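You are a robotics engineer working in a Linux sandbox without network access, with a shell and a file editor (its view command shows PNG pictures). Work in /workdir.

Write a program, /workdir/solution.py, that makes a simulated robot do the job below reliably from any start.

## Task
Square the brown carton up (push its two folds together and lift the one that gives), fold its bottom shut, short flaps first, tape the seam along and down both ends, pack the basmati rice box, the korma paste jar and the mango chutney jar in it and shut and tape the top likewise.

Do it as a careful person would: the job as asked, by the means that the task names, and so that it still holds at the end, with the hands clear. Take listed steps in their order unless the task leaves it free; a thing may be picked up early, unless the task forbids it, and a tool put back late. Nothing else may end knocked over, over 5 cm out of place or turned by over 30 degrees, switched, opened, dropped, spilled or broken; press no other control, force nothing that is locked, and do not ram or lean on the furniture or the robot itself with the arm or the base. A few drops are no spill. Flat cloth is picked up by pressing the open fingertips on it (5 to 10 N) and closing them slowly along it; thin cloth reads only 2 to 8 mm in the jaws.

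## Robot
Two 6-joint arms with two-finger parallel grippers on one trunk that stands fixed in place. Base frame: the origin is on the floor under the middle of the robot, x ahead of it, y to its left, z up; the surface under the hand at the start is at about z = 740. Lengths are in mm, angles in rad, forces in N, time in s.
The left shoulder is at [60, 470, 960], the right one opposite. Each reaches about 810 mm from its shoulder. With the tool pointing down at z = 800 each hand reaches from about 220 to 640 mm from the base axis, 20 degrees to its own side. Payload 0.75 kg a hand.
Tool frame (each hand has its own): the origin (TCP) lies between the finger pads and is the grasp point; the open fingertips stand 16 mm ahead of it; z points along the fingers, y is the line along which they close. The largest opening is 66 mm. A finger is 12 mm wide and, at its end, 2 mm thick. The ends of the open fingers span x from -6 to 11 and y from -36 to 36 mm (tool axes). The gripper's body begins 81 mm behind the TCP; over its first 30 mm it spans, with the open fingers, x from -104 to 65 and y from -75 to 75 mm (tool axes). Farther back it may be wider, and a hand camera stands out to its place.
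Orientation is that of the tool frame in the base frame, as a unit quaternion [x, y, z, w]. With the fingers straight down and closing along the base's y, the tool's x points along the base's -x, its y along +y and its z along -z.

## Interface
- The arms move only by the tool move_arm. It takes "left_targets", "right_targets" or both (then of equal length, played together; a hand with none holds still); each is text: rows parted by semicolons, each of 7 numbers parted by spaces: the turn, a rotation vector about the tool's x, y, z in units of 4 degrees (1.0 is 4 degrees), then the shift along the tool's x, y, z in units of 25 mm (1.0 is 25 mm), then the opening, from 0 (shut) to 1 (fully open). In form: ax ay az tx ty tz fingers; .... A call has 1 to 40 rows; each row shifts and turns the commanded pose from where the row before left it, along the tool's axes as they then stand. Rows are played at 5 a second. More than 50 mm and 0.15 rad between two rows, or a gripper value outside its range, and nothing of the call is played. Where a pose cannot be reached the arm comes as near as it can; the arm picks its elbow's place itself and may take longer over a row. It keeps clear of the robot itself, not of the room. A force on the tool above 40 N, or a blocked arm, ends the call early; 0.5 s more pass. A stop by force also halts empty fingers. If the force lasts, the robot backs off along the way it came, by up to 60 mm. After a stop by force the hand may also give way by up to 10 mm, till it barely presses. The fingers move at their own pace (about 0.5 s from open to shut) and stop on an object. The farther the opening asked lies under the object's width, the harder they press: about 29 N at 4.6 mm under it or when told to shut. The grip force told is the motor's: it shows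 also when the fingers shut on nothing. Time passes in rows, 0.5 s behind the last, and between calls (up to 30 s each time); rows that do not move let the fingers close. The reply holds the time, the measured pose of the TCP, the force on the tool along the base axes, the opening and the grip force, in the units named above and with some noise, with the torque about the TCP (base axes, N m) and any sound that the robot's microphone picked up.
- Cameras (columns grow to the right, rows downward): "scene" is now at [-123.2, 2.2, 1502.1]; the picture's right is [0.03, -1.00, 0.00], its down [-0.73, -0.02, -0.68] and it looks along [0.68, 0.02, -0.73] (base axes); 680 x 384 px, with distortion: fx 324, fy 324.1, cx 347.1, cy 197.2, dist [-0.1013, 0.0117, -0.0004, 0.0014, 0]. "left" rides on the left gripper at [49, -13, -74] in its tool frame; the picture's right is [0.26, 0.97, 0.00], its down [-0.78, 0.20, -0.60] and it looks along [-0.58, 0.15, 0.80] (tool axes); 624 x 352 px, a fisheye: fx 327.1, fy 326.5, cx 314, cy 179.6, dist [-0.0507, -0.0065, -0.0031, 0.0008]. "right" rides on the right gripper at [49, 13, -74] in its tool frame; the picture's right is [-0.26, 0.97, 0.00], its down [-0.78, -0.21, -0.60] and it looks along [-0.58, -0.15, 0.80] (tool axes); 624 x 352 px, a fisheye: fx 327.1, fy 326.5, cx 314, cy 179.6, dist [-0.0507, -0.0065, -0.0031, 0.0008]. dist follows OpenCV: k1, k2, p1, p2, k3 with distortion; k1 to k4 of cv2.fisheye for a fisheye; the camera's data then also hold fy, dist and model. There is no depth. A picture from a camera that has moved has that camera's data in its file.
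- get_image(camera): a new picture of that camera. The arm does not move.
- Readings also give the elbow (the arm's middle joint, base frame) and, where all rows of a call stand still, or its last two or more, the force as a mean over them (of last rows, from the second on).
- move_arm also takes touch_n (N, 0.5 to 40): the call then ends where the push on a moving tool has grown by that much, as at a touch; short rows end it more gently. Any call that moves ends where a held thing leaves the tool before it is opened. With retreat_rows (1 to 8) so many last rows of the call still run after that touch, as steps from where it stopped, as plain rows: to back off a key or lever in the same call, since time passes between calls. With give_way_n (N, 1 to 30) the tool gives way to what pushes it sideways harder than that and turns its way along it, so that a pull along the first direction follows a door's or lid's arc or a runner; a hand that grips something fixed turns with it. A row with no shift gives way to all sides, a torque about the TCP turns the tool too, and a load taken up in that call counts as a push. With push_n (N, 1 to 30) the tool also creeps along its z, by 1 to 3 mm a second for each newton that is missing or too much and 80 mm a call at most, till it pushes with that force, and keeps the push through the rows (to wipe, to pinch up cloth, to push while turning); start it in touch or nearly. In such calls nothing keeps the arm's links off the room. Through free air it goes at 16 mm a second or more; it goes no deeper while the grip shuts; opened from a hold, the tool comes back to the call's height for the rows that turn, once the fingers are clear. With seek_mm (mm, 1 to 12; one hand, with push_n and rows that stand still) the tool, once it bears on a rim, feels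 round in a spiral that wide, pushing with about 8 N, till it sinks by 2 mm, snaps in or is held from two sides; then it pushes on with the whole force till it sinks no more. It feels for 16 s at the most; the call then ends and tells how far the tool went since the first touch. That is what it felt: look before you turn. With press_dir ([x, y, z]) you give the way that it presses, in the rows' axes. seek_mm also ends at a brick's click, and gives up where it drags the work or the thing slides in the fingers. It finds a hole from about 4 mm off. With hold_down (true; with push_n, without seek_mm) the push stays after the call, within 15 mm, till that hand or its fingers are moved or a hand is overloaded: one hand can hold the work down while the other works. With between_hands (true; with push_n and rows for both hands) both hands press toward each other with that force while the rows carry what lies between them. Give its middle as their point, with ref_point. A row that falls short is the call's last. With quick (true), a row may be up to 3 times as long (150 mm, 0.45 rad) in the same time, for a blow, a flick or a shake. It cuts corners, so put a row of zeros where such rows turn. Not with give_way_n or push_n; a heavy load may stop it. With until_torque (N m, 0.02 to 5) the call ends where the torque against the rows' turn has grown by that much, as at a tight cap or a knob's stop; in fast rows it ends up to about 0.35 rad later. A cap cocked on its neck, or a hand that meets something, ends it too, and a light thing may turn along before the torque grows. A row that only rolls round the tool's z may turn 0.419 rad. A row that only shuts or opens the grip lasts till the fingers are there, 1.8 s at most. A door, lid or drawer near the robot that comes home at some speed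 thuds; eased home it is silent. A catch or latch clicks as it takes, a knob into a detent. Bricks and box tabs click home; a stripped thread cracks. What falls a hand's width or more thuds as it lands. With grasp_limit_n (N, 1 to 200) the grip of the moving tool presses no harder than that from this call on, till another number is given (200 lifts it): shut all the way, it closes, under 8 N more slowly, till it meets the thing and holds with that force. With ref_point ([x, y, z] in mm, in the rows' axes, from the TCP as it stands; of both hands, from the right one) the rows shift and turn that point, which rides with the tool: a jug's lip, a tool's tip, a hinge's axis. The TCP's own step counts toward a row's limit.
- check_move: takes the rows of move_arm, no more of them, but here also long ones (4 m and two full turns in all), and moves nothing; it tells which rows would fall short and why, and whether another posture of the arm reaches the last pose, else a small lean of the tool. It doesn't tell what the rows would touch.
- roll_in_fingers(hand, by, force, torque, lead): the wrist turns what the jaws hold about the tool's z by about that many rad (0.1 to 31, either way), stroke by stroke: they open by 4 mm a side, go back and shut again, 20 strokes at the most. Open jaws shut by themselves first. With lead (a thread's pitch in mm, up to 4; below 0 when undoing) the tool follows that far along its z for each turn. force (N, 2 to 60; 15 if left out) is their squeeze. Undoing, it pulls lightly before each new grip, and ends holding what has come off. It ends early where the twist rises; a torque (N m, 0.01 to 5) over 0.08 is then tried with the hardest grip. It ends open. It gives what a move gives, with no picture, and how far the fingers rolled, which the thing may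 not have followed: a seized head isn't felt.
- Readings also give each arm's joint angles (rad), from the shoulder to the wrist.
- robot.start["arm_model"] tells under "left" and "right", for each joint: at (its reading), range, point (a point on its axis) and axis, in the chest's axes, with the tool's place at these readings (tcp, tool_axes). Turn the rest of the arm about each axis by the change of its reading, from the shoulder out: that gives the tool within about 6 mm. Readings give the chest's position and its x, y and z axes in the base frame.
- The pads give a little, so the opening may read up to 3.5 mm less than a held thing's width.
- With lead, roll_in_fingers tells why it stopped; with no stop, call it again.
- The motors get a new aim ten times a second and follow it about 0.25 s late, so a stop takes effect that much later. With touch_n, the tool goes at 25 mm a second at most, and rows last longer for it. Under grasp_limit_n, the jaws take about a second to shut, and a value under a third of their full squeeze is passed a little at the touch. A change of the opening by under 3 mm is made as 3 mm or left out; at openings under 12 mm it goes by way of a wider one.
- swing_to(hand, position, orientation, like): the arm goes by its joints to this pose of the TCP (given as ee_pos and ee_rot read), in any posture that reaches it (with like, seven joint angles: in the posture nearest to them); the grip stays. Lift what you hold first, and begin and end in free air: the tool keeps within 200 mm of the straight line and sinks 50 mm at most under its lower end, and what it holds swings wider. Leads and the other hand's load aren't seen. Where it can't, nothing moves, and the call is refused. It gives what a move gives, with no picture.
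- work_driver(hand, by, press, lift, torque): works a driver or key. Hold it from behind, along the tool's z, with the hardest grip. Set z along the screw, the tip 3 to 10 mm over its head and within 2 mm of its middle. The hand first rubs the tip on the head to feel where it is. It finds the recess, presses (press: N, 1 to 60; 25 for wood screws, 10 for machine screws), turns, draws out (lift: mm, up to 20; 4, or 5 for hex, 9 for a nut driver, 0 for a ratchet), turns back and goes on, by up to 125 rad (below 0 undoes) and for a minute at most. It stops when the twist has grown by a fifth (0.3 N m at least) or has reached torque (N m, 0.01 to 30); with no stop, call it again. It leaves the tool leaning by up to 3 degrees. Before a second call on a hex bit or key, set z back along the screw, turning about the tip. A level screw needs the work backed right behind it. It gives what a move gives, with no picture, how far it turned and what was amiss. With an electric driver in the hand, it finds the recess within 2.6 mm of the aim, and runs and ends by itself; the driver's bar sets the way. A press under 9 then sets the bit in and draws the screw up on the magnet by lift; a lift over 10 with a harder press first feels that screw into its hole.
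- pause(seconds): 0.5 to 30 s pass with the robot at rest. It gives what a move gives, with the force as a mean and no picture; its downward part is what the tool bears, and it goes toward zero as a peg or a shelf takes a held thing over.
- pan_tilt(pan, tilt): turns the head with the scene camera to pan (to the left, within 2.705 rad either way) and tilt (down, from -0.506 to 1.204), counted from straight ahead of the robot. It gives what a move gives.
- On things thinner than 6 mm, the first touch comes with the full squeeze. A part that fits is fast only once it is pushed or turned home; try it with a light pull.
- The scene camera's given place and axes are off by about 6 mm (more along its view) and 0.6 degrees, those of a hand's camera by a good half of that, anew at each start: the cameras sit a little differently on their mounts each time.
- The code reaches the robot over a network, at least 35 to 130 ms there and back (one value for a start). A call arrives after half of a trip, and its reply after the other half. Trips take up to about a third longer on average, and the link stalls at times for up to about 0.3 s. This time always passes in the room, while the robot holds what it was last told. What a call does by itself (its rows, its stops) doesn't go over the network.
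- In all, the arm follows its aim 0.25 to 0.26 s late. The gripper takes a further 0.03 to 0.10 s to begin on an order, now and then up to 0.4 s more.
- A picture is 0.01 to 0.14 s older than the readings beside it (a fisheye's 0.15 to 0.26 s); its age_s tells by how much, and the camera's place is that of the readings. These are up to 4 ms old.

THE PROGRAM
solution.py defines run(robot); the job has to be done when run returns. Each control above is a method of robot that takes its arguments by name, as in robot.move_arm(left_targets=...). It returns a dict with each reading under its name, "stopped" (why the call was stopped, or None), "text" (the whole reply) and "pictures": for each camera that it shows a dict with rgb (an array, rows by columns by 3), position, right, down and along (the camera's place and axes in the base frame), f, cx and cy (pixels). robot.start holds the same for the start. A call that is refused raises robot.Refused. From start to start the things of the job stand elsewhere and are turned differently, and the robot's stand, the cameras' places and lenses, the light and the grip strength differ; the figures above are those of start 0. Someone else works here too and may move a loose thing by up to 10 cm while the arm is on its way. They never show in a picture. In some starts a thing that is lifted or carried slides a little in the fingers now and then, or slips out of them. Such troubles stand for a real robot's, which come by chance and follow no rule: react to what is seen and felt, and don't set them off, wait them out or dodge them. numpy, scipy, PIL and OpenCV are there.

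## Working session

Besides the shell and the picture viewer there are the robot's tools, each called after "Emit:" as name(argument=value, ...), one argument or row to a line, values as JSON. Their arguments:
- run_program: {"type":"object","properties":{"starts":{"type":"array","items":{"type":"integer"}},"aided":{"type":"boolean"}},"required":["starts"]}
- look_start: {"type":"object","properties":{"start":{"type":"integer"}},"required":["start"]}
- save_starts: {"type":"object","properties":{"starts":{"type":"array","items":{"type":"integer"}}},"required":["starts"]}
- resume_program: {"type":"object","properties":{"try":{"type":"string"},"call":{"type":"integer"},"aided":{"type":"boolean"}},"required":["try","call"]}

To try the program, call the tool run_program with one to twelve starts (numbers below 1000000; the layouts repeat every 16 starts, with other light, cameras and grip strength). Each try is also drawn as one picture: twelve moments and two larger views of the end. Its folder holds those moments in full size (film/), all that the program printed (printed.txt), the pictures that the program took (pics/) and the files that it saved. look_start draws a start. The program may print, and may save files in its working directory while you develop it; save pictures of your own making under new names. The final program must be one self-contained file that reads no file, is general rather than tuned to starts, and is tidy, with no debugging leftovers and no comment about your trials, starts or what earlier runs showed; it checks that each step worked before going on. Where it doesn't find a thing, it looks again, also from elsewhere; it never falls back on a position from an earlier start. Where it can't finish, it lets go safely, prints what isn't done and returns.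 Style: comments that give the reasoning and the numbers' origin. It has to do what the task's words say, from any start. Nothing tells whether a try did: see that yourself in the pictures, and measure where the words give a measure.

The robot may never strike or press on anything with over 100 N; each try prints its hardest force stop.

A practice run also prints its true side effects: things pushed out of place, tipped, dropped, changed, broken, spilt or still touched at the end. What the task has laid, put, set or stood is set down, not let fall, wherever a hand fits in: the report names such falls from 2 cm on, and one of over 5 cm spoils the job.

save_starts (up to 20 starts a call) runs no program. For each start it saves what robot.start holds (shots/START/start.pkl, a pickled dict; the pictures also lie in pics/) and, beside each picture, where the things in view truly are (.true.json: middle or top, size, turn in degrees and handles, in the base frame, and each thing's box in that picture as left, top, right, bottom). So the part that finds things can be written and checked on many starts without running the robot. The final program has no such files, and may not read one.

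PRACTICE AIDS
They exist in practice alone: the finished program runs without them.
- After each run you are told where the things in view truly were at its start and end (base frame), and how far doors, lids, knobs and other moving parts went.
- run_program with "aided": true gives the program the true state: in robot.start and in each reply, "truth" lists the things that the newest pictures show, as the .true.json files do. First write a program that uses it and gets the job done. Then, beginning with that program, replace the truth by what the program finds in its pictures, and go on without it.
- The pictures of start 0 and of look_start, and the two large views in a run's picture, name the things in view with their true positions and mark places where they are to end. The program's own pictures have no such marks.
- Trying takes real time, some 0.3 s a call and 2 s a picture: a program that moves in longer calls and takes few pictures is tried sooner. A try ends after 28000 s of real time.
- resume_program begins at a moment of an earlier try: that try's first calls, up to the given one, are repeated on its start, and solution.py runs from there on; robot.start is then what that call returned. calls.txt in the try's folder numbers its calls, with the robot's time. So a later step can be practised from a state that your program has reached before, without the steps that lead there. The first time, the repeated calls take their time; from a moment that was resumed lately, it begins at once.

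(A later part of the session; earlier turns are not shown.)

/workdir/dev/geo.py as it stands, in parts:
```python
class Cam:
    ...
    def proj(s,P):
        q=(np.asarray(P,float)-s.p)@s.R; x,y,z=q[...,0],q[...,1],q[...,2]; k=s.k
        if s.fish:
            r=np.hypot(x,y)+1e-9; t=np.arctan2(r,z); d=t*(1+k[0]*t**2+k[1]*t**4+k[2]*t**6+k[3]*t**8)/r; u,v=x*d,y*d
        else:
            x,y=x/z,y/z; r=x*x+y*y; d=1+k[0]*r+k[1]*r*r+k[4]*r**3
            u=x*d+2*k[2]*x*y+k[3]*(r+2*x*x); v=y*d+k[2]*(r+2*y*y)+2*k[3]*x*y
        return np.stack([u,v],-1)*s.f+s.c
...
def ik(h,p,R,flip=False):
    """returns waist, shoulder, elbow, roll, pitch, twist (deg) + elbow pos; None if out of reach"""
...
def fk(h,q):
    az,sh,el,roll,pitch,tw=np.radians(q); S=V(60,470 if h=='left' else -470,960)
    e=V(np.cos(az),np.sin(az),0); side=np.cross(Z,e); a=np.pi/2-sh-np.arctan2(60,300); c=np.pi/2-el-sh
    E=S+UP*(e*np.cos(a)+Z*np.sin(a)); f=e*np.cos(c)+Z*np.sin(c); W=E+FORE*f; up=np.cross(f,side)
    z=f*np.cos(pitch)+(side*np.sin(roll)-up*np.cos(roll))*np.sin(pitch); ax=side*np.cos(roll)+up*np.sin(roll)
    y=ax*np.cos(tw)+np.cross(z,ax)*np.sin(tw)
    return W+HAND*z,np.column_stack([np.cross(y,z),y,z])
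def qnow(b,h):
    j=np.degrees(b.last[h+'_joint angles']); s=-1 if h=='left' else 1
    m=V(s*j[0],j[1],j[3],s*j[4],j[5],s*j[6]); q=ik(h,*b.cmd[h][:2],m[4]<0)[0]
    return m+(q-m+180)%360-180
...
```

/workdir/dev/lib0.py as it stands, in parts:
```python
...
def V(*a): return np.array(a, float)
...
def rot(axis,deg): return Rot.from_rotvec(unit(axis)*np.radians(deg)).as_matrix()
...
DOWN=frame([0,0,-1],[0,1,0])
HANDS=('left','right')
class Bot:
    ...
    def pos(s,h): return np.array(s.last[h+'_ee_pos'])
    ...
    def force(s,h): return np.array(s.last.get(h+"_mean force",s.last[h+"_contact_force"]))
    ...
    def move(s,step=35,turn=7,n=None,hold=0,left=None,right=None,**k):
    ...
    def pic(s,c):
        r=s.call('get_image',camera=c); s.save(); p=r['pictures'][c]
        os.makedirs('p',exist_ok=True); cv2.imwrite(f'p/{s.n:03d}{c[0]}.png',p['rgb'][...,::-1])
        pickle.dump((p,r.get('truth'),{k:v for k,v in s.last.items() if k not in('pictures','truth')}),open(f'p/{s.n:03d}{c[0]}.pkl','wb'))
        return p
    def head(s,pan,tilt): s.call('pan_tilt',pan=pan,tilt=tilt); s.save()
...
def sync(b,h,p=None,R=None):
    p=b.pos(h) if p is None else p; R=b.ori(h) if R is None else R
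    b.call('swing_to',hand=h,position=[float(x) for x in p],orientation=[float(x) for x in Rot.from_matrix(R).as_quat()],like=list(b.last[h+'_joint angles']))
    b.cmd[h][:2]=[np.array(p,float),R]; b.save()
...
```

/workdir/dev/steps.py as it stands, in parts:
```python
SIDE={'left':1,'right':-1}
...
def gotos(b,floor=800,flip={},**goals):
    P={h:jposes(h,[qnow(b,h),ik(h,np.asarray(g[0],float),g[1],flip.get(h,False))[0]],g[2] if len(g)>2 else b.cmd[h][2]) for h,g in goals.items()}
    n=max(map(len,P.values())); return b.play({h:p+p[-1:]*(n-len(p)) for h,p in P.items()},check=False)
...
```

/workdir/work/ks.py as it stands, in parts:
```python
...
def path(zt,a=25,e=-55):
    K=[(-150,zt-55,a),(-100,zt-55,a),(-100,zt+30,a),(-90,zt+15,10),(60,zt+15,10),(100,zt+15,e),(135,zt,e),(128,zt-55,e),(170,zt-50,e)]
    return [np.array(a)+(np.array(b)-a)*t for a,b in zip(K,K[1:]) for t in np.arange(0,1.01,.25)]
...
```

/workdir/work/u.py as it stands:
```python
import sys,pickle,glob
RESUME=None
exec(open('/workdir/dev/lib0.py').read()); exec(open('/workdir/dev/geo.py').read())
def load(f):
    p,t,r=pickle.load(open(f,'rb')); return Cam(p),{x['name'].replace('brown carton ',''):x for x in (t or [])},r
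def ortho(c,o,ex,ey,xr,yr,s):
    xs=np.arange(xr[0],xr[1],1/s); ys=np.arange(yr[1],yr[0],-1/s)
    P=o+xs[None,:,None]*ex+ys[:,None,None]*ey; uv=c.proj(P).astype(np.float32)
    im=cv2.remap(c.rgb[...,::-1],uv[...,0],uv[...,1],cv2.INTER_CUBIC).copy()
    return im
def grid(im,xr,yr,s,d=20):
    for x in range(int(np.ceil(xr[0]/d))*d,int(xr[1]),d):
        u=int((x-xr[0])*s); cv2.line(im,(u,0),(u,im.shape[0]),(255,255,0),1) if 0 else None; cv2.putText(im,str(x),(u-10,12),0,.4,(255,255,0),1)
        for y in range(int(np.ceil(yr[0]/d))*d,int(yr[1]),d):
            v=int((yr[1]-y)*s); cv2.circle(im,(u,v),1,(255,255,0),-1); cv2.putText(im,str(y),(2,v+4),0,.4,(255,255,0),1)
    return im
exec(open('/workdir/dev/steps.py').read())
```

View /workdir/work/m.png

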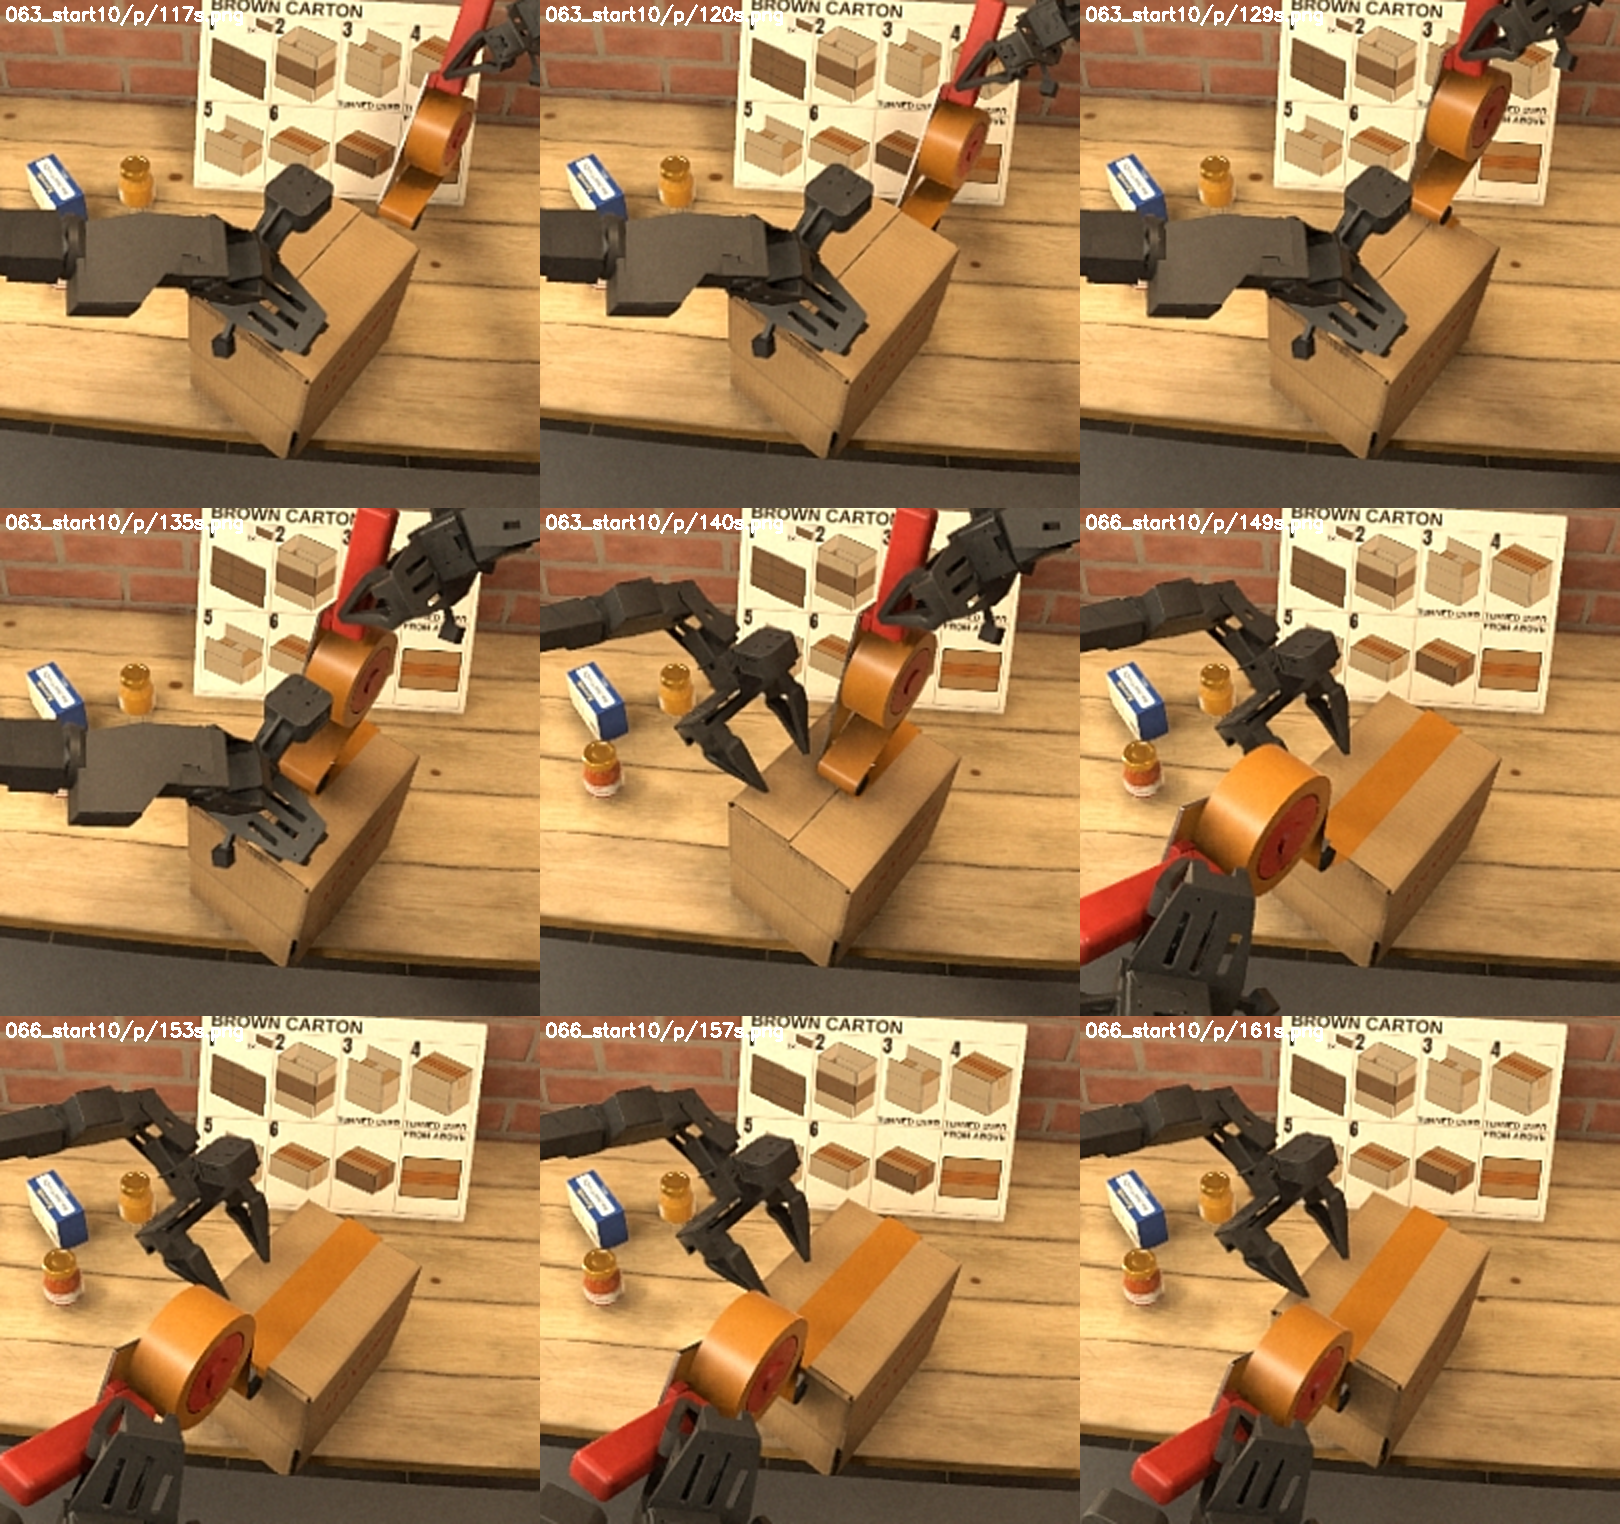

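```bash
cd /workdir && cat > dev/e.py <<'E'
def run(robot):
    b=Bot(robot); rng=np.random.default_rng(1); L=[]
    b.head(-0.08,0.9)
    gotos(b,left=(V(330,230,1020),DOWN,0),right=(V(330,-330,1020),DOWN,0)); sync(b,'left',*b.cmd['left'][:2]); sync(b,'right',*b.cmd['right'][:2])
    for i in range(36):
        G={}
        for h in HANDS:
            s=SIDE[h]
            while True:
                big=i%3==0
                p=V(rng.uniform(280,450),s*rng.uniform(130,350),rng.uniform(900,1020)) if big else b.cmd[h][0]+rng.normal(0,[25,8][i%3-1],3)
                R=Rot.from_rotvec(rng.normal(0,.3,3)*[1,1,2]).as_matrix()@DOWN if big else b.cmd[h][1]
                q=ik(h,p,R)
                if q is not None and q[0][2]>45 and abs(q[0][3])<60 and abs(q[0][5])<150 and 30<q[0][4]<118 and p[2]>890 and p[0]<470 and s*p[1]>125: break
            G[h]=(p,R)
        q0={h:qnow(b,h) for h in HANDS}; gotos(b,**G)
        for h in HANDS:
            j=np.degrees(b.last[h+'_joint angles']); s=-SIDE[h]
            L.append((h,q0[h],qnow(b,h),V(s*j[0],j[1],j[3],s*j[4],j[5],s*j[6]),b.force(h),b.pos(h)-b.cmd[h][0]))
    pickle.dump(L,open('fr.pkl','wb'))
    for l,r in (((330,40,900),(360,-220,800)),((280,20,880),(450,-230,900)),((400,60,900),(280,-200,900))):
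        gotos(b,left=(V(*l),rot(X,-15)@DOWN,0),right=(V(*r),rot(X,15)@DOWN,0)); b.pic('scene')
        b.move(left=(None,None,1),right=(None,None,1),hold=3); b.pic('scene')
E
./mk dev/e.py
```

```text
(no output)
```

Emit:
run_program(
  starts=[0,3,6,14],
  aided=true,
)

```text
start 0: the program ran to its end; ended at 70 s after 52 calls; force stops 0; side effects: none; picture: runs/082_start0/film.png
truly, at the start (base frame, mm): basmati rice box middle [599.0, 146.0, 773.0], turned 169.0 degrees; brown carton inside top [360.0, -138.0, 818.0], turned -99.0 degrees; korma paste jar middle [384.0, 104.0, 773.0], turned -155.0 degrees; mango chutney jar middle [480.0, 38.0, 773.0], turned 110.0 degrees; lid middle [384.0, 104.0, 802.0], turned -155.0 degrees; brown carton left bottom flap middle [326.0, -97.0, 748.0], turned to 0.0 degrees (shut 90.0, open 0.0); brown carton front bottom flap middle [317.0, -131.0, 742.0], turned to 0.0 degrees (shut 90.0, open 0.0); brown carton left wall middle [410.0, -111.0, 748.0], turned to 2.0 degrees (shut 90.0, open 0.0); lid middle [480.0, 38.0, 802.0], turned 110.0 degrees; brown carton back bottom flap middle [293.0, -279.0, 751.0], turned to 0.0 degrees (shut 90.0, open 0.0); brown carton back wall middle [380.0, -293.0, 751.0], turned to 178.0 degrees (shut 90.0, open 0.0); brown carton left top flap middle [494.0, -125.0, 748.0], turned to 0.0 degrees (shut 90.0, open 0.0); brown carton front top flap middle [492.0, -160.0, 742.0], turned to 0.0 degrees (shut 90.0, open 0.0); brown carton back top flap middle [468.0, -308.0, 751.0], turned to 0.0 degrees (shut 90.0, open 0.0); gold star middle [445.0, 295.0, 777.0], turned -90.0 degrees; wooden bead middle [380.0, 356.0, 752.0], turned 90.0 degrees
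truly, at the end (base frame, mm): basmati rice box middle [599.0, 146.0, 773.0], turned 169.0 degrees; brown carton inside top [360.0, -138.0, 818.0], turned -99.0 degrees; korma paste jar middle [384.0, 104.0, 773.0], turned -155.0 degrees; mango chutney jar middle [480.0, 38.0, 773.0], turned 110.0 degrees; lid middle [384.0, 104.0, 802.0], turned -155.0 degrees; lid middle [480.0, 38.0, 802.0], turned 110.0 degrees; brown carton back bottom flap middle [293.0, -279.0, 751.0], turned to 0.0 degrees (shut 90.0, open 0.0); brown carton front bottom flap middle [317.0, -131.0, 742.0], turned to 0.0 degrees (shut 90.0, open 0.0); brown carton left bottom flap middle [326.0, -97.0, 748.0], turned to 0.0 degrees (shut 90.0, open 0.0); brown carton back wall middle [380.0, -293.0, 751.0], turned to 178.0 degrees (shut 90.0, open 0.0); brown carton left wall middle [410.0, -111.0, 748.0], turned to 2.0 degrees (shut 90.0, open 0.0); brown carton left top flap middle [494.0, -125.0, 748.0], turned to 0.0 degrees (shut 90.0, open 0.0); brown carton back top flap middle [468.0, -308.0, 751.0], turned to 0.0 degrees (shut 90.0, open 0.0); brown carton front top flap middle [492.0, -160.0, 742.0], turned to 0.0 degrees (shut 90.0, open 0.0); gold star middle [445.0, 295.0, 777.0], turned -90.0 degrees; red candle middle [532.0, 323.0, 773.0], turned 90.0 degrees
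truly, parts that move: brown carton left bottom flap turns from 90 (shut) to 0 (open) degrees: 0 at the start, 0 to 0 on the way, 0 at the end; brown carton front bottom flap turns from 90 (shut) to 0 (open) degrees: 0 at the start, 0 to 0 on the way, 0 at the end; brown carton left wall turns from 90 (shut) to 0 (open) degrees: 2 at the start, 2 to 2 on the way, 2 at the end; brown carton back bottom flap turns from 90 (shut) to 0 (open) degrees: 0 at the start, 0 to 0 on the way, 0 at the end; brown carton back wall turns from 90 (shut) to 0 (open) degrees: 178 at the start, 178 to 178 on the way, 178 at the end; brown carton left top flap turns from 90 (shut) to 0 (open) degrees: 0 at the start, 0 to 0 on the way, 0 at the end; brown carton front top flap turns from 90 (shut) to 0 (open) degrees: 0 at the start, 0 to 0 on the way, 0 at the end; brown carton back top flap turns from 90 (shut) to 0 (open) degrees: 0 at the start, 0 to 0 on the way, 0 at the end

start 3: the program ran to its end; ended at 70 s after 52 calls; force stops 0; side effects: none; picture: runs/082_start3/film.png
truly, at the start (base frame, mm): brown carton middle [445.0, -55.0, 742.0], turned -90.0 degrees; basmati rice box middle [561.0, 149.0, 773.0], turned 129.0 degrees; brown carton inside top [400.0, -55.0, 818.0], turned -90.0 degrees; korma paste jar middle [395.0, 218.0, 773.0], turned 142.0 degrees; mango chutney jar middle [500.0, 273.0, 773.0], turned -144.0 degrees; lid middle [395.0, 218.0, 802.0], turned 142.0 degrees; brown carton left bottom flap middle [360.0, -20.0, 748.0], turned to 0.0 degrees (shut 90.0, open 0.0); lid middle [500.0, 273.0, 802.0], turned -144.0 degrees; brown carton front bottom flap middle [356.0, -55.0, 742.0], turned to 0.0 degrees (shut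 90.0, open 0.0); brown carton back bottom flap middle [356.0, -205.0, 751.0], turned to 0.0 degrees (shut 90.0, open 0.0); brown carton left wall middle [445.0, -20.0, 748.0], turned to 2.0 degrees (shut 90.0, open 0.0); gold star middle [445.0, 395.0, 777.0], turned -90.0 degrees; brown carton back wall middle [445.0, -205.0, 751.0], turned to 178.0 degrees (shut 90.0, open 0.0); brown carton left top flap middle [530.0, -20.0, 748.0], turned to 0.0 degrees (shut 90.0, open 0.0); red candle middle [532.0, 423.0, 773.0], turned 90.0 degrees; wooden bead middle [380.0, 456.0, 752.0], turned 90.0 degrees
truly, at the end (base frame, mm): brown carton middle [445.0, -55.0, 742.0], turned -90.0 degrees; basmati rice box middle [561.0, 149.0, 773.0], turned 129.0 degrees; brown carton inside top [400.0, -55.0, 818.0], turned -90.0 degrees; korma paste jar middle [395.0, 218.0, 773.0], turned 142.0 degrees; mango chutney jar middle [500.0, 273.0, 773.0], turned -144.0 degrees; brown carton back bottom flap middle [356.0, -205.0, 751.0], turned to 0.0 degrees (shut 90.0, open 0.0); brown carton left bottom flap middle [360.0, -20.0, 748.0], turned to 0.0 degrees (shut 90.0, open 0.0); brown carton left wall middle [445.0, -20.0, 748.0], turned to 2.0 degrees (shut 90.0, open 0.0); lid middle [395.0, 218.0, 802.0], turned 142.0 degrees; brown carton front bottom flap middle [356.0, -55.0, 742.0], turned to 0.0 degrees (shut 90.0, open 0.0); brown carton left top flap middle [530.0, -20.0, 748.0], turned to 0.0 degrees (shut 90.0, open 0.0); brown carton back wall middle [445.0, -205.0, 751.0], turned to 178.0 degrees (shut 90.0, open 0.0); brown carton front top flap middle [534.0, -55.0, 742.0], turned to 0.0 degrees (shut 90.0, open 0.0); lid middle [500.0, 273.0, 802.0], turned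 -144.0 degrees; brown carton back top flap middle [534.0, -205.0, 751.0], turned to 0.0 degrees (shut 90.0, open 0.0); gold star middle [445.0, 395.0, 777.0], turned -90.0 degrees
truly, parts that move: brown carton left bottom flap turns from 90 (shut) to 0 (open) degrees: 0 at the start, 0 to 0 on the way, 0 at the end; brown carton front bottom flap turns from 90 (shut) to 0 (open) degrees: 0 at the start, 0 to 0 on the way, 0 at the end; brown carton back bottom flap turns from 90 (shut) to 0 (open) degrees: 0 at the start, 0 to 0 on the way, 0 at the end; brown carton left wall turns from 90 (shut) to 0 (open) degrees: 2 at the start, 2 to 2 on the way, 2 at the end; brown carton back wall turns from 90 (shut) to 0 (open) degrees: 178 at the start, 178 to 178 on the way, 178 at the end; brown carton left top flap turns from 90 (shut) to 0 (open) degrees: 0 at the start, 0 to 0 on the way, 0 at the end; brown carton back top flap turns from 90 (shut) to 0 (open) degrees: 0 at the start, 0 to 0 on the way, 0 at the end; brown carton front top flap turns from 90 (shut) to 0 (open) degrees: 0 at the start, 0 to 0 on the way, 0 at the end

start 6: the program ran to its end; ended at 66 s after 52 calls; force stops 0; side effects: none; picture: runs/082_start6/film.png
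truly, at the start (base frame, mm): basmati rice box middle [490.0, -28.0, 773.0], turned -100.0 degrees; brown carton inside top [400.0, -205.0, 818.0], turned -90.0 degrees; korma paste jar middle [604.0, 99.0, 773.0], turned 142.0 degrees; mango chutney jar middle [493.0, 167.0, 773.0], turned 62.0 degrees; brown carton left bottom flap middle [360.0, -170.0, 748.0], turned to 0.0 degrees (shut 90.0, open 0.0); brown carton front bottom flap middle [356.0, -205.0, 742.0], turned to 0.0 degrees (shut 90.0, open 0.0); brown carton left wall middle [445.0, -170.0, 748.0], turned to 2.0 degrees (shut 90.0, open 0.0); brown carton back bottom flap middle [356.0, -355.0, 751.0], turned to 0.0 degrees (shut 90.0, open 0.0); brown carton back wall middle [445.0, -355.0, 751.0], turned to 178.0 degrees (shut 90.0, open 0.0); brown carton left top flap middle [530.0, -170.0, 748.0], turned to 0.0 degrees (shut 90.0, open 0.0); brown carton front top flap middle [534.0, -205.0, 742.0], turned to 0.0 degrees (shut 90.0, open 0.0); brown carton back top flap middle [534.0, -355.0, 751.0], turned to 0.0 degrees (shut 90.0, open 0.0); lid middle [493.0, 167.0, 802.0], turned 62.0 degrees; gold star middle [445.0, 245.0, 777.0], turned -90.0 degrees; carton leaflet middle [732.0, -280.0, 873.0], turned -90.0 degrees; wooden bead middle [380.0, 306.0, 752.0], turned 90.0 degrees
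truly, at the end (base frame, mm): basmati rice box middle [490.0, -28.0, 773.0], turned -100.0 degrees; brown carton inside top [400.0, -205.0, 818.0], turned -90.0 degrees; korma paste jar middle [604.0, 99.0, 773.0], turned 142.0 degrees; mango chutney jar middle [493.0, 167.0, 773.0], turned 62.0 degrees; brown carton left bottom flap middle [360.0, -170.0, 748.0], turned to 0.0 degrees (shut 90.0, open 0.0); lid middle [493.0, 167.0, 802.0], turned 62.0 degrees; brown carton front bottom flap middle [356.0, -205.0, 742.0], turned to 0.0 degrees (shut 90.0, open 0.0); brown carton left wall middle [445.0, -170.0, 748.0], turned to 2.0 degrees (shut 90.0, open 0.0); brown carton back bottom flap middle [356.0, -355.0, 751.0], turned to 0.0 degrees (shut 90.0, open 0.0); gold star middle [445.0, 245.0, 777.0], turned -90.0 degrees; lid middle [604.0, 99.0, 802.0], turned 142.0 degrees; brown carton back wall middle [445.0, -355.0, 751.0], turned to 178.0 degrees (shut 90.0, open 0.0); red candle middle [532.0, 273.0, 773.0], turned 90.0 degrees; wooden bead middle [380.0, 306.0, 752.0], turned 90.0 degrees; brown carton left top flap middle [530.0, -170.0, 748.0], turned to 0.0 degrees (shut 90.0, open 0.0); brown carton front top flap middle [534.0, -205.0, 742.0], turned to 0.0 degrees (shut 90.0, open 0.0)
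truly, parts that move: brown carton left bottom flap turns from 90 (shut) to 0 (open) degrees: 0 at the start, 0 to 0 on the way, 0 at the end; brown carton front bottom flap turns from 90 (shut) to 0 (open) degrees: 0 at the start, 0 to 0 on the way, 0 at the end; brown carton left wall turns from 90 (shut) to 0 (open) degrees: 2 at the start, 2 to 2 on the way, 2 at the end; brown carton back bottom flap turns from 90 (shut) to 0 (open) degrees: 0 at the start, 0 to 0 on the way, 0 at the end; brown carton back wall turns from 90 (shut) to 0 (open) degrees: 178 at the start, 178 to 178 on the way, 178 at the end; brown carton left top flap turns from 90 (shut) to 0 (open) degrees: 0 at the start, 0 to 0 on the way, 0 at the end; brown carton front top flap turns from 90 (shut) to 0 (open) degrees: 0 at the start, 0 to 0 on the way, 0 at the end; brown carton back top flap turns from 90 (shut) to 0 (open) degrees: 0 at the start, 0 to 0 on the way, 0 at the end

start 14: the program ran to its end; ended at 71 s after 52 calls; force stops 0; side effects: none; picture: runs/082_start14/film.png
truly, at the start (base frame, mm): basmati rice box middle [484.0, 146.0, 773.0], turned 132.0 degrees; brown carton inside top [400.0, -105.0, 818.0], turned -90.0 degrees; korma paste jar middle [313.0, 103.0, 773.0], turned 172.0 degrees; mango chutney jar middle [619.0, 138.0, 773.0], turned -79.0 degrees; red tree stand middle [485.0, 710.0, 855.0], turned -90.0 degrees; brown carton left bottom flap middle [360.0, -70.0, 748.0], turned to 0.0 degrees (shut 90.0, open 0.0); brown carton front bottom flap middle [356.0, -105.0, 742.0], turned to 0.0 degrees (shut 90.0, open 0.0); lid middle [313.0, 103.0, 802.0], turned 172.0 degrees; brown carton back bottom flap middle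 [356.0, -255.0, 751.0], turned to 0.0 degrees (shut 90.0, open 0.0); wooden bead middle [380.0, 530.0, 752.0], turned 90.0 degrees; brown carton left wall middle [445.0, -70.0, 748.0], turned to 2.0 degrees (shut 90.0, open 0.0); brown carton back wall middle [445.0, -255.0, 751.0], turned to 178.0 degrees (shut 90.0, open 0.0); wooden bead middle [442.0, 499.0, 752.0], turned 90.0 degrees; wooden bead middle [380.0, 468.0, 752.0], turned 90.0 degrees; red candle middle [532.0, 508.0, 773.0], turned 90.0 degrees; brown carton left top flap middle [530.0, -70.0, 748.0], turned to 0.0 degrees (shut 90.0, open 0.0)
truly, at the end (base frame, mm): basmati rice box middle [484.0, 146.0, 773.0], turned 132.0 degrees; brown carton inside top [400.0, -105.0, 818.0], turned -90.0 degrees; korma paste jar middle [313.0, 103.0, 773.0], turned 172.0 degrees; mango chutney jar middle [619.0, 138.0, 773.0], turned -79.0 degrees; lid middle [313.0, 103.0, 802.0], turned 172.0 degrees; brown carton back bottom flap middle [356.0, -255.0, 751.0], turned to 0.0 degrees (shut 90.0, open 0.0); brown carton left bottom flap middle [360.0, -70.0, 748.0], turned to 0.0 degrees (shut 90.0, open 0.0); brown carton left wall middle [445.0, -70.0, 748.0], turned to 2.0 degrees (shut 90.0, open 0.0); brown carton front bottom flap middle [356.0, -105.0, 742.0], turned to 0.0 degrees (shut 90.0, open 0.0); brown carton back wall middle [445.0, -255.0, 751.0], turned to 178.0 degrees (shut 90.0, open 0.0); brown carton left top flap middle [530.0, -70.0, 748.0], turned to 0.0 degrees (shut 90.0, open 0.0); lid middle [619.0, 138.0, 802.0], turned -79.0 degrees; brown carton front top flap middle [534.0, -105.0, 742.0], turned to 0.0 degrees (shut 90.0, open 0.0); brown carton back top flap middle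 [534.0, -255.0, 751.0], turned to 0.0 degrees (shut 90.0, open 0.0); gold star middle [445.0, 345.0, 777.0], turned -90.0 degrees; red candle middle [532.0, 373.0, 773.0], turned 90.0 degrees
truly, parts that move: brown carton left bottom flap turns from 90 (shut) to 0 (open) degrees: 0 at the start, 0 to 0 on the way, 0 at the end; brown carton front bottom flap turns from 90 (shut) to 0 (open) degrees: 0 at the start, 0 to 0 on the way, 0 at the end; brown carton back bottom flap turns from 90 (shut) to 0 (open) degrees: 0 at the start, 0 to 0 on the way, 0 at the end; brown carton left wall turns from 90 (shut) to 0 (open) degrees: 2 at the start, 2 to 2 on the way, 2 at the end; brown carton back wall turns from 90 (shut) to 0 (open) degrees: 178 at the start, 178 to 178 on the way, 178 at the end; brown carton left top flap turns from 90 (shut) to 0 (open) degrees: 0 at the start, 0 to 0 on the way, 0 at the end; brown carton back top flap turns from 90 (shut) to 0 (open) degrees: 0 at the start, 0 to 0 on the way, 0 at the end; brown carton front top flap turns from 90 (shut) to 0 (open) degrees: 0 at the start, 0 to 0 on the way, 0 at the end
```

```bash
cd /workdir && python3 - <<'E'
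import sys; sys.path.insert(0,'work')
from u import *
np.set_printoptions(precision=2,suppress=True,linewidth=200)
def grav(h,q):
    # horizontal levers about shoulder, elbow, pitch axes
    az,sh,el,roll,pitch,tw=np.radians(q); a=np.pi/2-sh-np.arctan2(60,300); c=np.pi/2-el-sh
    p,R=fk(h,q); e=V(np.cos(az),np.sin(az),0)
    return np.cos(a),np.cos(c),R[:,2]@e
for st in (0,3,6,14):
    L=pickle.load(open(f'runs/082_start{st}/fr.pkl','rb'))
    for h in HANDS:
        D=[l for l in L if l[0]==h]; dq=np.array([l[2]-l[1] for l in D]); e=np.array([l[3]-l[2] for l in D])
        out=[]
        for j in range(6):
            m=np.abs(dq[:,j])>4
            up=e[m&(dq[:,j]>0),j]; dn=e[m&(dq[:,j]<0),j]
            out.append('%5.2f±%.1f/%5.2f±%.1f'%(up.mean(),up.std(),dn.mean(),dn.std()))
        E=np.array([l[5] for l in D]); Fo=np.array([l[4] for l in D])
        print(st,h[0],' | '.join(out),'err',E.mean(0).round(),E.std(0).round(),'F',Fo.mean(0).round(),Fo.std(0).round())
import matplotlib
E
```

```text
0 l -0.12±0.1/ 0.04±0.1 |  0.19±0.1/ 1.56±0.1 | -0.19±0.2/ 0.88±0.2 | -0.27±0.2/ 0.17±0.3 | -0.15±0.3/ 0.29±0.2 | -0.09±0.3/ 0.19±0.2 err [-2.  1. -7.] [2. 2. 3.] F [-0. -0. -1.] [6. 5. 3.]
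0 r -0.17±0.1/ 0.07±0.0 |  0.27±0.2/ 1.19±0.1 | -0.15±0.2/ 0.75±0.2 | -0.26±0.2/ 0.26±0.2 | -0.12±0.2/ 0.30±0.2 | -0.35±0.2/ 0.20±0.1 err [-2. -1. -6.] [2. 1. 4.] F [-1. -1. -0.] [6. 4. 2.]
3 l -0.09±0.2/ 0.06±0.1 |  0.45±0.2/ 1.60±0.2 | -0.27±0.2/ 0.78±0.3 | -0.29±0.2/ 0.33±0.3 | -0.20±0.2/ 0.33±0.3 | -0.30±0.2/ 0.22±0.1 err [-2.  1. -8.] [2. 2. 3.] F [-1.  0. -2.] [7. 6. 3.]
3 r -0.18±0.1/ 0.24±0.1 |  0.44±0.1/ 1.13±0.3 | -0.17±0.2/ 0.70±0.2 | -0.33±0.4/ 0.35±0.2 | -0.04±0.1/ 0.20±0.3 | -0.17±0.1/ 0.10±0.3 err [-2. -1. -6.] [2. 1. 4.] F [-0. -0. -0.] [6. 4. 2.]
6 l -0.12±0.1/ 0.22±0.5 |  0.37±0.2/ 1.60±0.4 | -0.38±0.4/ 0.89±0.3 | -0.33±0.2/ 0.36±0.1 | -0.13±0.3/ 0.33±0.2 | -0.30±0.2/ 0.43±0.5 err [-2.  1. -7.] [2. 1. 3.] F [-0. -0. -1.] [7. 5. 3.]
6 r -0.22±0.3/ 0.12±0.2 |  0.15±0.3/ 1.08±0.3 | -0.17±0.3/ 0.98±0.3 | -0.37±0.3/ 0.30±0.3 |  0.05±0.3/ 0.45±0.3 | -0.40±0.4/ 0.26±0.2 err [-2. -2. -6.] [2. 2. 4.] F [-1. -1. -0.] [6. 4. 3.]
14 l -0.05±0.1/ 0.09±0.1 |  0.33±0.3/ 1.63±0.1 | -0.24±0.2/ 0.89±0.4 | -0.27±0.2/ 0.20±0.1 | -0.33±0.2/ 0.34±0.2 | -0.19±0.2/ 0.25±0.2 err [-2.  1. -7.] [2. 1. 3.] F [-0. -0. -1.] [6. 5. 3.]
14 r -0.15±0.1/ 0.05±0.1 |  0.32±0.2/ 1.28±0.2 | -0.21±0.1/ 0.65±0.3 | -0.32±0.1/ 0.31±0.2 | -0.10±0.1/ 0.26±0.3 | -0.38±0.2/ 0.23±0.2 err [-2. -1. -6.] [2. 1. 4.] F [-0. -1. -0.] [6. 4. 3.]Traceback (most recent call last):
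  File "<stdin>", line 20, in <module>
ModuleNotFoundError: No module named 'matplotlib'
```

```bash
cd /workdir && python3 - <<'E'
import sys; sys.path.insert(0,'work')
from u import *
rows=[]
for st in (0,3,6,14):
    row=[]
    for f in sorted(glob.glob(f'runs/082_start{st}/p/*s.pkl'))[:4]:
        c,T,r=load(f)
        for h in HANDS:
            p=np.array(r[h+'_ee_pos']); R=Rot.from_quat(r[h+'_ee_rot']).as_matrix(); w=r[h+'_width']/2
            uv=c.proj(p); x,y=uv.round().astype(int); s=4
            im=cv2.resize(c.rgb[y-28:y+20,x-24:x+24,::-1],None,fx=s,fy=s,interpolation=cv2.INTER_CUBIC).copy()
            for sg in(-1,1):
                q=(c.proj(p+R@V(0,sg*(w+1),16))-[x-24,y-28]+.5)*s; cv2.circle(im,tuple(q.round().astype(int)),2,(0,255,0),-1)
            row.append(im)
    rows.append(np.hstack(row))
cv2.imwrite('work/m.png',np.vstack(rows))
E
```

```text
(no output)
```

View /workdir/work/m.png

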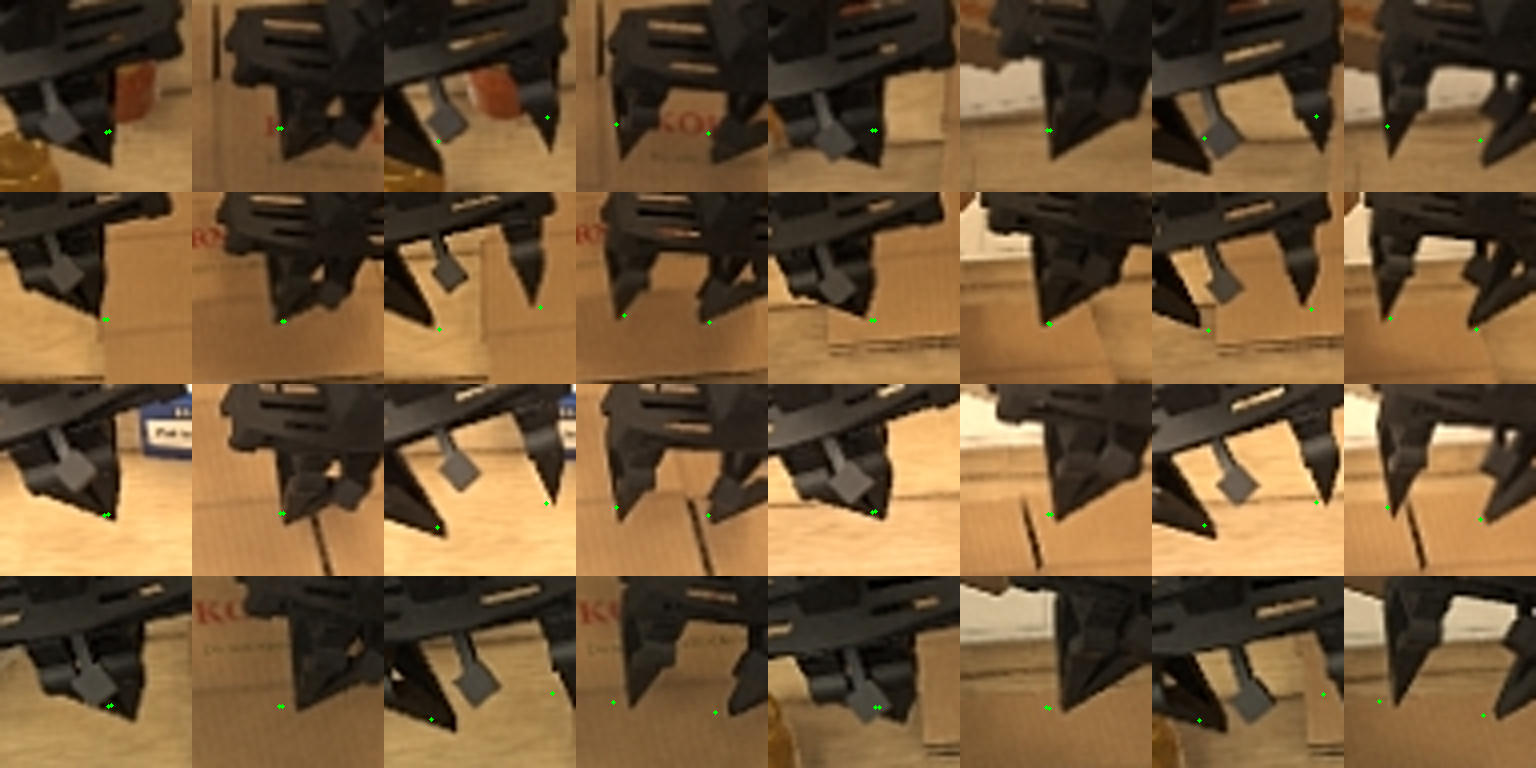

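```bash
cd /workdir && cat work/lay.py | head -40; python3 work/lay.py; awk '/^def trial/{p=1} /^def run/{p=0} p' runs/010*/solution.py; cat runs/010*/log.txt runs/010*/printed.txt 2>/dev/null | cut -c1-200 | head -50
```

```text
import json,glob,numpy as np,cv2
S=0.42; tiles=[]
for n in range(16):
    T=[]
    for f in glob.glob(f'shots/{n}/pics/*.true.json'):
        d=json.load(open(f)); T+= d if isinstance(d,list) else d.get('things',d.get('truth',[]))
    im=np.full((270,480,3),255,np.uint8); P=lambda x,y:(int((520-y)*S),int((830-x)*S))
    cv2.line(im,P(230,520),P(230,-620),(0,0,0),1); cv2.circle(im,P(370,-30),3,(0,0,255),-1)
    for h in(470,-470): cv2.circle(im,P(60,h),int(600*S),(220,220,220),1)
    seen=set(); out=[]
    for t in T:
        if 'size' not in t or 'centre' not in t or len(t['size'])<3: continue
        k=(t['name'],tuple(t['centre']))
        if k in seen: continue
        seen.add(k); c=np.array(t['centre'][:2]); a=np.radians(t['yaw']); e=np.array([np.cos(a),np.sin(a)]); f=np.array([-e[1],e[0]]); sx,sy=t['size'][0]/2,t['size'][1]/2
        nm=t['name']; col=(160,160,160)
        if nm=='brown carton': c=c+e*75; sx=185; sy=127; col=(0,100,200)
        if 'rice' in nm: col=(255,0,0)
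        if 'jar' in nm: col=(0,160,0)
        if 'gun' in nm: col=(0,0,255)
        if 'carton leaflet' in nm: col=(200,0,200)
        if 'jar' in nm: cv2.circle(im,P(*c),int(27*S),col,2)
        else: cv2.polylines(im,[np.array([P(*(c+i*sx*e+j*sy*f)) for i,j in((1,1),(1,-1),(-1,-1),(-1,1))])],True,col,1+(col!=(160,160,160)))
        if col!=(160,160,160) or 'star' in nm: out.append(f"{nm.split()[0][:3]+nm.split()[-1][:1]} {t['centre'][0]:.0f},{t['centre'][1]:.0f}"+('' if 'jar' in nm or 'star' in nm else f"/{t['yaw']:.0f}"))
    print(n,' | '.join(sorted(out)))
    cv2.putText(im,str(n),(4,16),0,.6,(0,0,0),2); cv2.rectangle(im,(0,0),(479,269),(0,0,0),1); tiles.append(im)
cv2.imwrite('work/m.png',np.vstack([np.hstack(tiles[i:i+4]) for i in range(0,16,4)]))
0 basb 599,146/169 | gols 445,295 | korj 384,104 | manj 480,38
1 basb 548,122/-7 | broc 393,-140/-100 | carl 647,-166/-87 | korj 419,52 | manj 389,158
2 basb 400,42/103 | broc 401,-248/-102 | gols 395,245 | korj 312,194 | manj 545,93
3 basb 561,149/129 | broc 445,-55/-90 | gols 445,395 | korj 395,218 | manj 500,273
4 basb 576,154/-12 | carl 682,-180/-90 | korj 304,58 | manj 403,205 | redg 406,-518/11
5 basb 664,201/-175 | korj 383,107 | manj 548,132
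6 basb 490,-28/-100 | carl 732,-280/-90 | gols 445,245 | korj 604,99 | manj 493,167
7 basb 560,41/42 | broc 395,-205/-90 | carl 682,-280/-90 | korj 353,42 | manj 447,156
8 basb 599,126/9 | gols 445,295 | korj 477,81 | manj 314,87
9 basb 588,188/-128 | gols 445,395 | korj 471,200 | manj 387,139
10 basb 572,280/40 | broc 445,-55/-90 | gols 445,395 | korj 610,165 | manj 447,241
11 basb 507,96/36 | broc 362,-162/-69 | carl 717,-220/-94 | korj 386,29 | manj 531,242
12 basb 308,101/82 | broc 445,-205/-90 | carl 732,-280/-90 | korj 505,160 | manj 455,0
13 basb 524,259/-13 | broc 445,-55/-90 | gols 445,395 | korj 334,209 | manj 411,149
14 basb 484,146/132 | korj 313,103 | manj 619,138
15 basb 556,176/-138 | broc 437,-145/-89 | gols 445,245 | korj 387,24 | manj 299,35
def trial(b,ll,lr,yl,yr,up=0):
    Rz,u,w,LF,RF=locate(b); print('trial',ll,lr,yl,yr,up,LF)
    Rl=Rz@rot(X,-ll)@rot(Z,yl)@DOWN; Rr=Rz@rot(X,lr)@rot(Z,yr)@DOWN
    b.move(left=(tcp(LF+20*u+50*Z,Rl),Rl,0.0),right=(tcp(RF-20*u+50*Z,Rr),Rr,0),hold=1)
    sync(b,'left',*b.cmd['left'][:2]); sync(b,'right',*b.cmd['right'][:2]); b.show('sync')
    b.move(left=(tcp(LF+20*u+15*Z,Rl),),right=(tcp(RF-20*u+15*Z,Rr),),hold=1)
    for h in HANDS: touch(b,h,-30*Z); b.show('touch',[h])
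    b.move(left=(b.cmd['left'][0]-25*u-7*Z,),right=(b.cmd['right'][0]+20*u+up*Z,),step=5,hold=2); b.show('in')
    b.move(left=(b.cmd['left'][0]-30*u-8*X,),right=(b.cmd['right'][0]+30*u-12*X,),step=5,hold=2); b.show('squeeze')
    b.move(right=(b.cmd['right'][0]+5*u+30*Z,),step=5,hold=12); b.show('lift'); print(b.T['left wall']['now'])
    if b.T['left wall']['now']>4: return True
    b.move(right=(b.cmd['right'][0]-5*u-30*Z,),step=10)
    b.move(left=(b.cmd['left'][0]+55*u+8*X+5*Z,),right=(b.cmd['right'][0]-50*u+12*X,),hold=1)
    b.move(left=(b.cmd['left'][0]+40*Z,),right=(b.cmd['right'][0]+40*Z,),hold=1)
trial 42 35 0 90 0 [445.  55. 740.]
[4] t=5 sync | l p[442  86 798] e[-3  0 -4] F[1 0 4] w0.0 | r p[ 440 -344  800] e[-5  1 -3] F[-5 -1  4] w0.0 || lw=2
[6] t=8 touch | l p[438  88 754] e[-6  3  0] F[-2  0  2] w0.0 || lw=2 STOP stopped in row 4 (left hand): the force on the tool changed 
[7] t=9 touch | r p[ 438 -345  762] e[-7 -1  0] F[2 0 2] w0.0 || lw=2 STOP stopped in row 4 (right hand): the force on the tool changed
[8] t=11 in | l p[443  69 754] e[-2  8  7] F[-11  12  12] w0.0 | r p[ 436 -328  762] e[-9 -3  0] F[-2 -1  1] w0.0 || lw=2
[9] t=14 squeeze | l p[460  62 754] e[23 32  7] F[-11  22  16] w0.0 | r p[ 441 -329  762] e[  8 -35   0] F[  7 -16   4] w0.0 || lw=2
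[10] t=18 lift | l p[460  62 754] e[24 31  7] F[-10  22  16] w0.0 | r p[ 438 -327  783] e[  6 -37 -10] F[  6 -15  -7] w0.0 || lw=9
8.9
```

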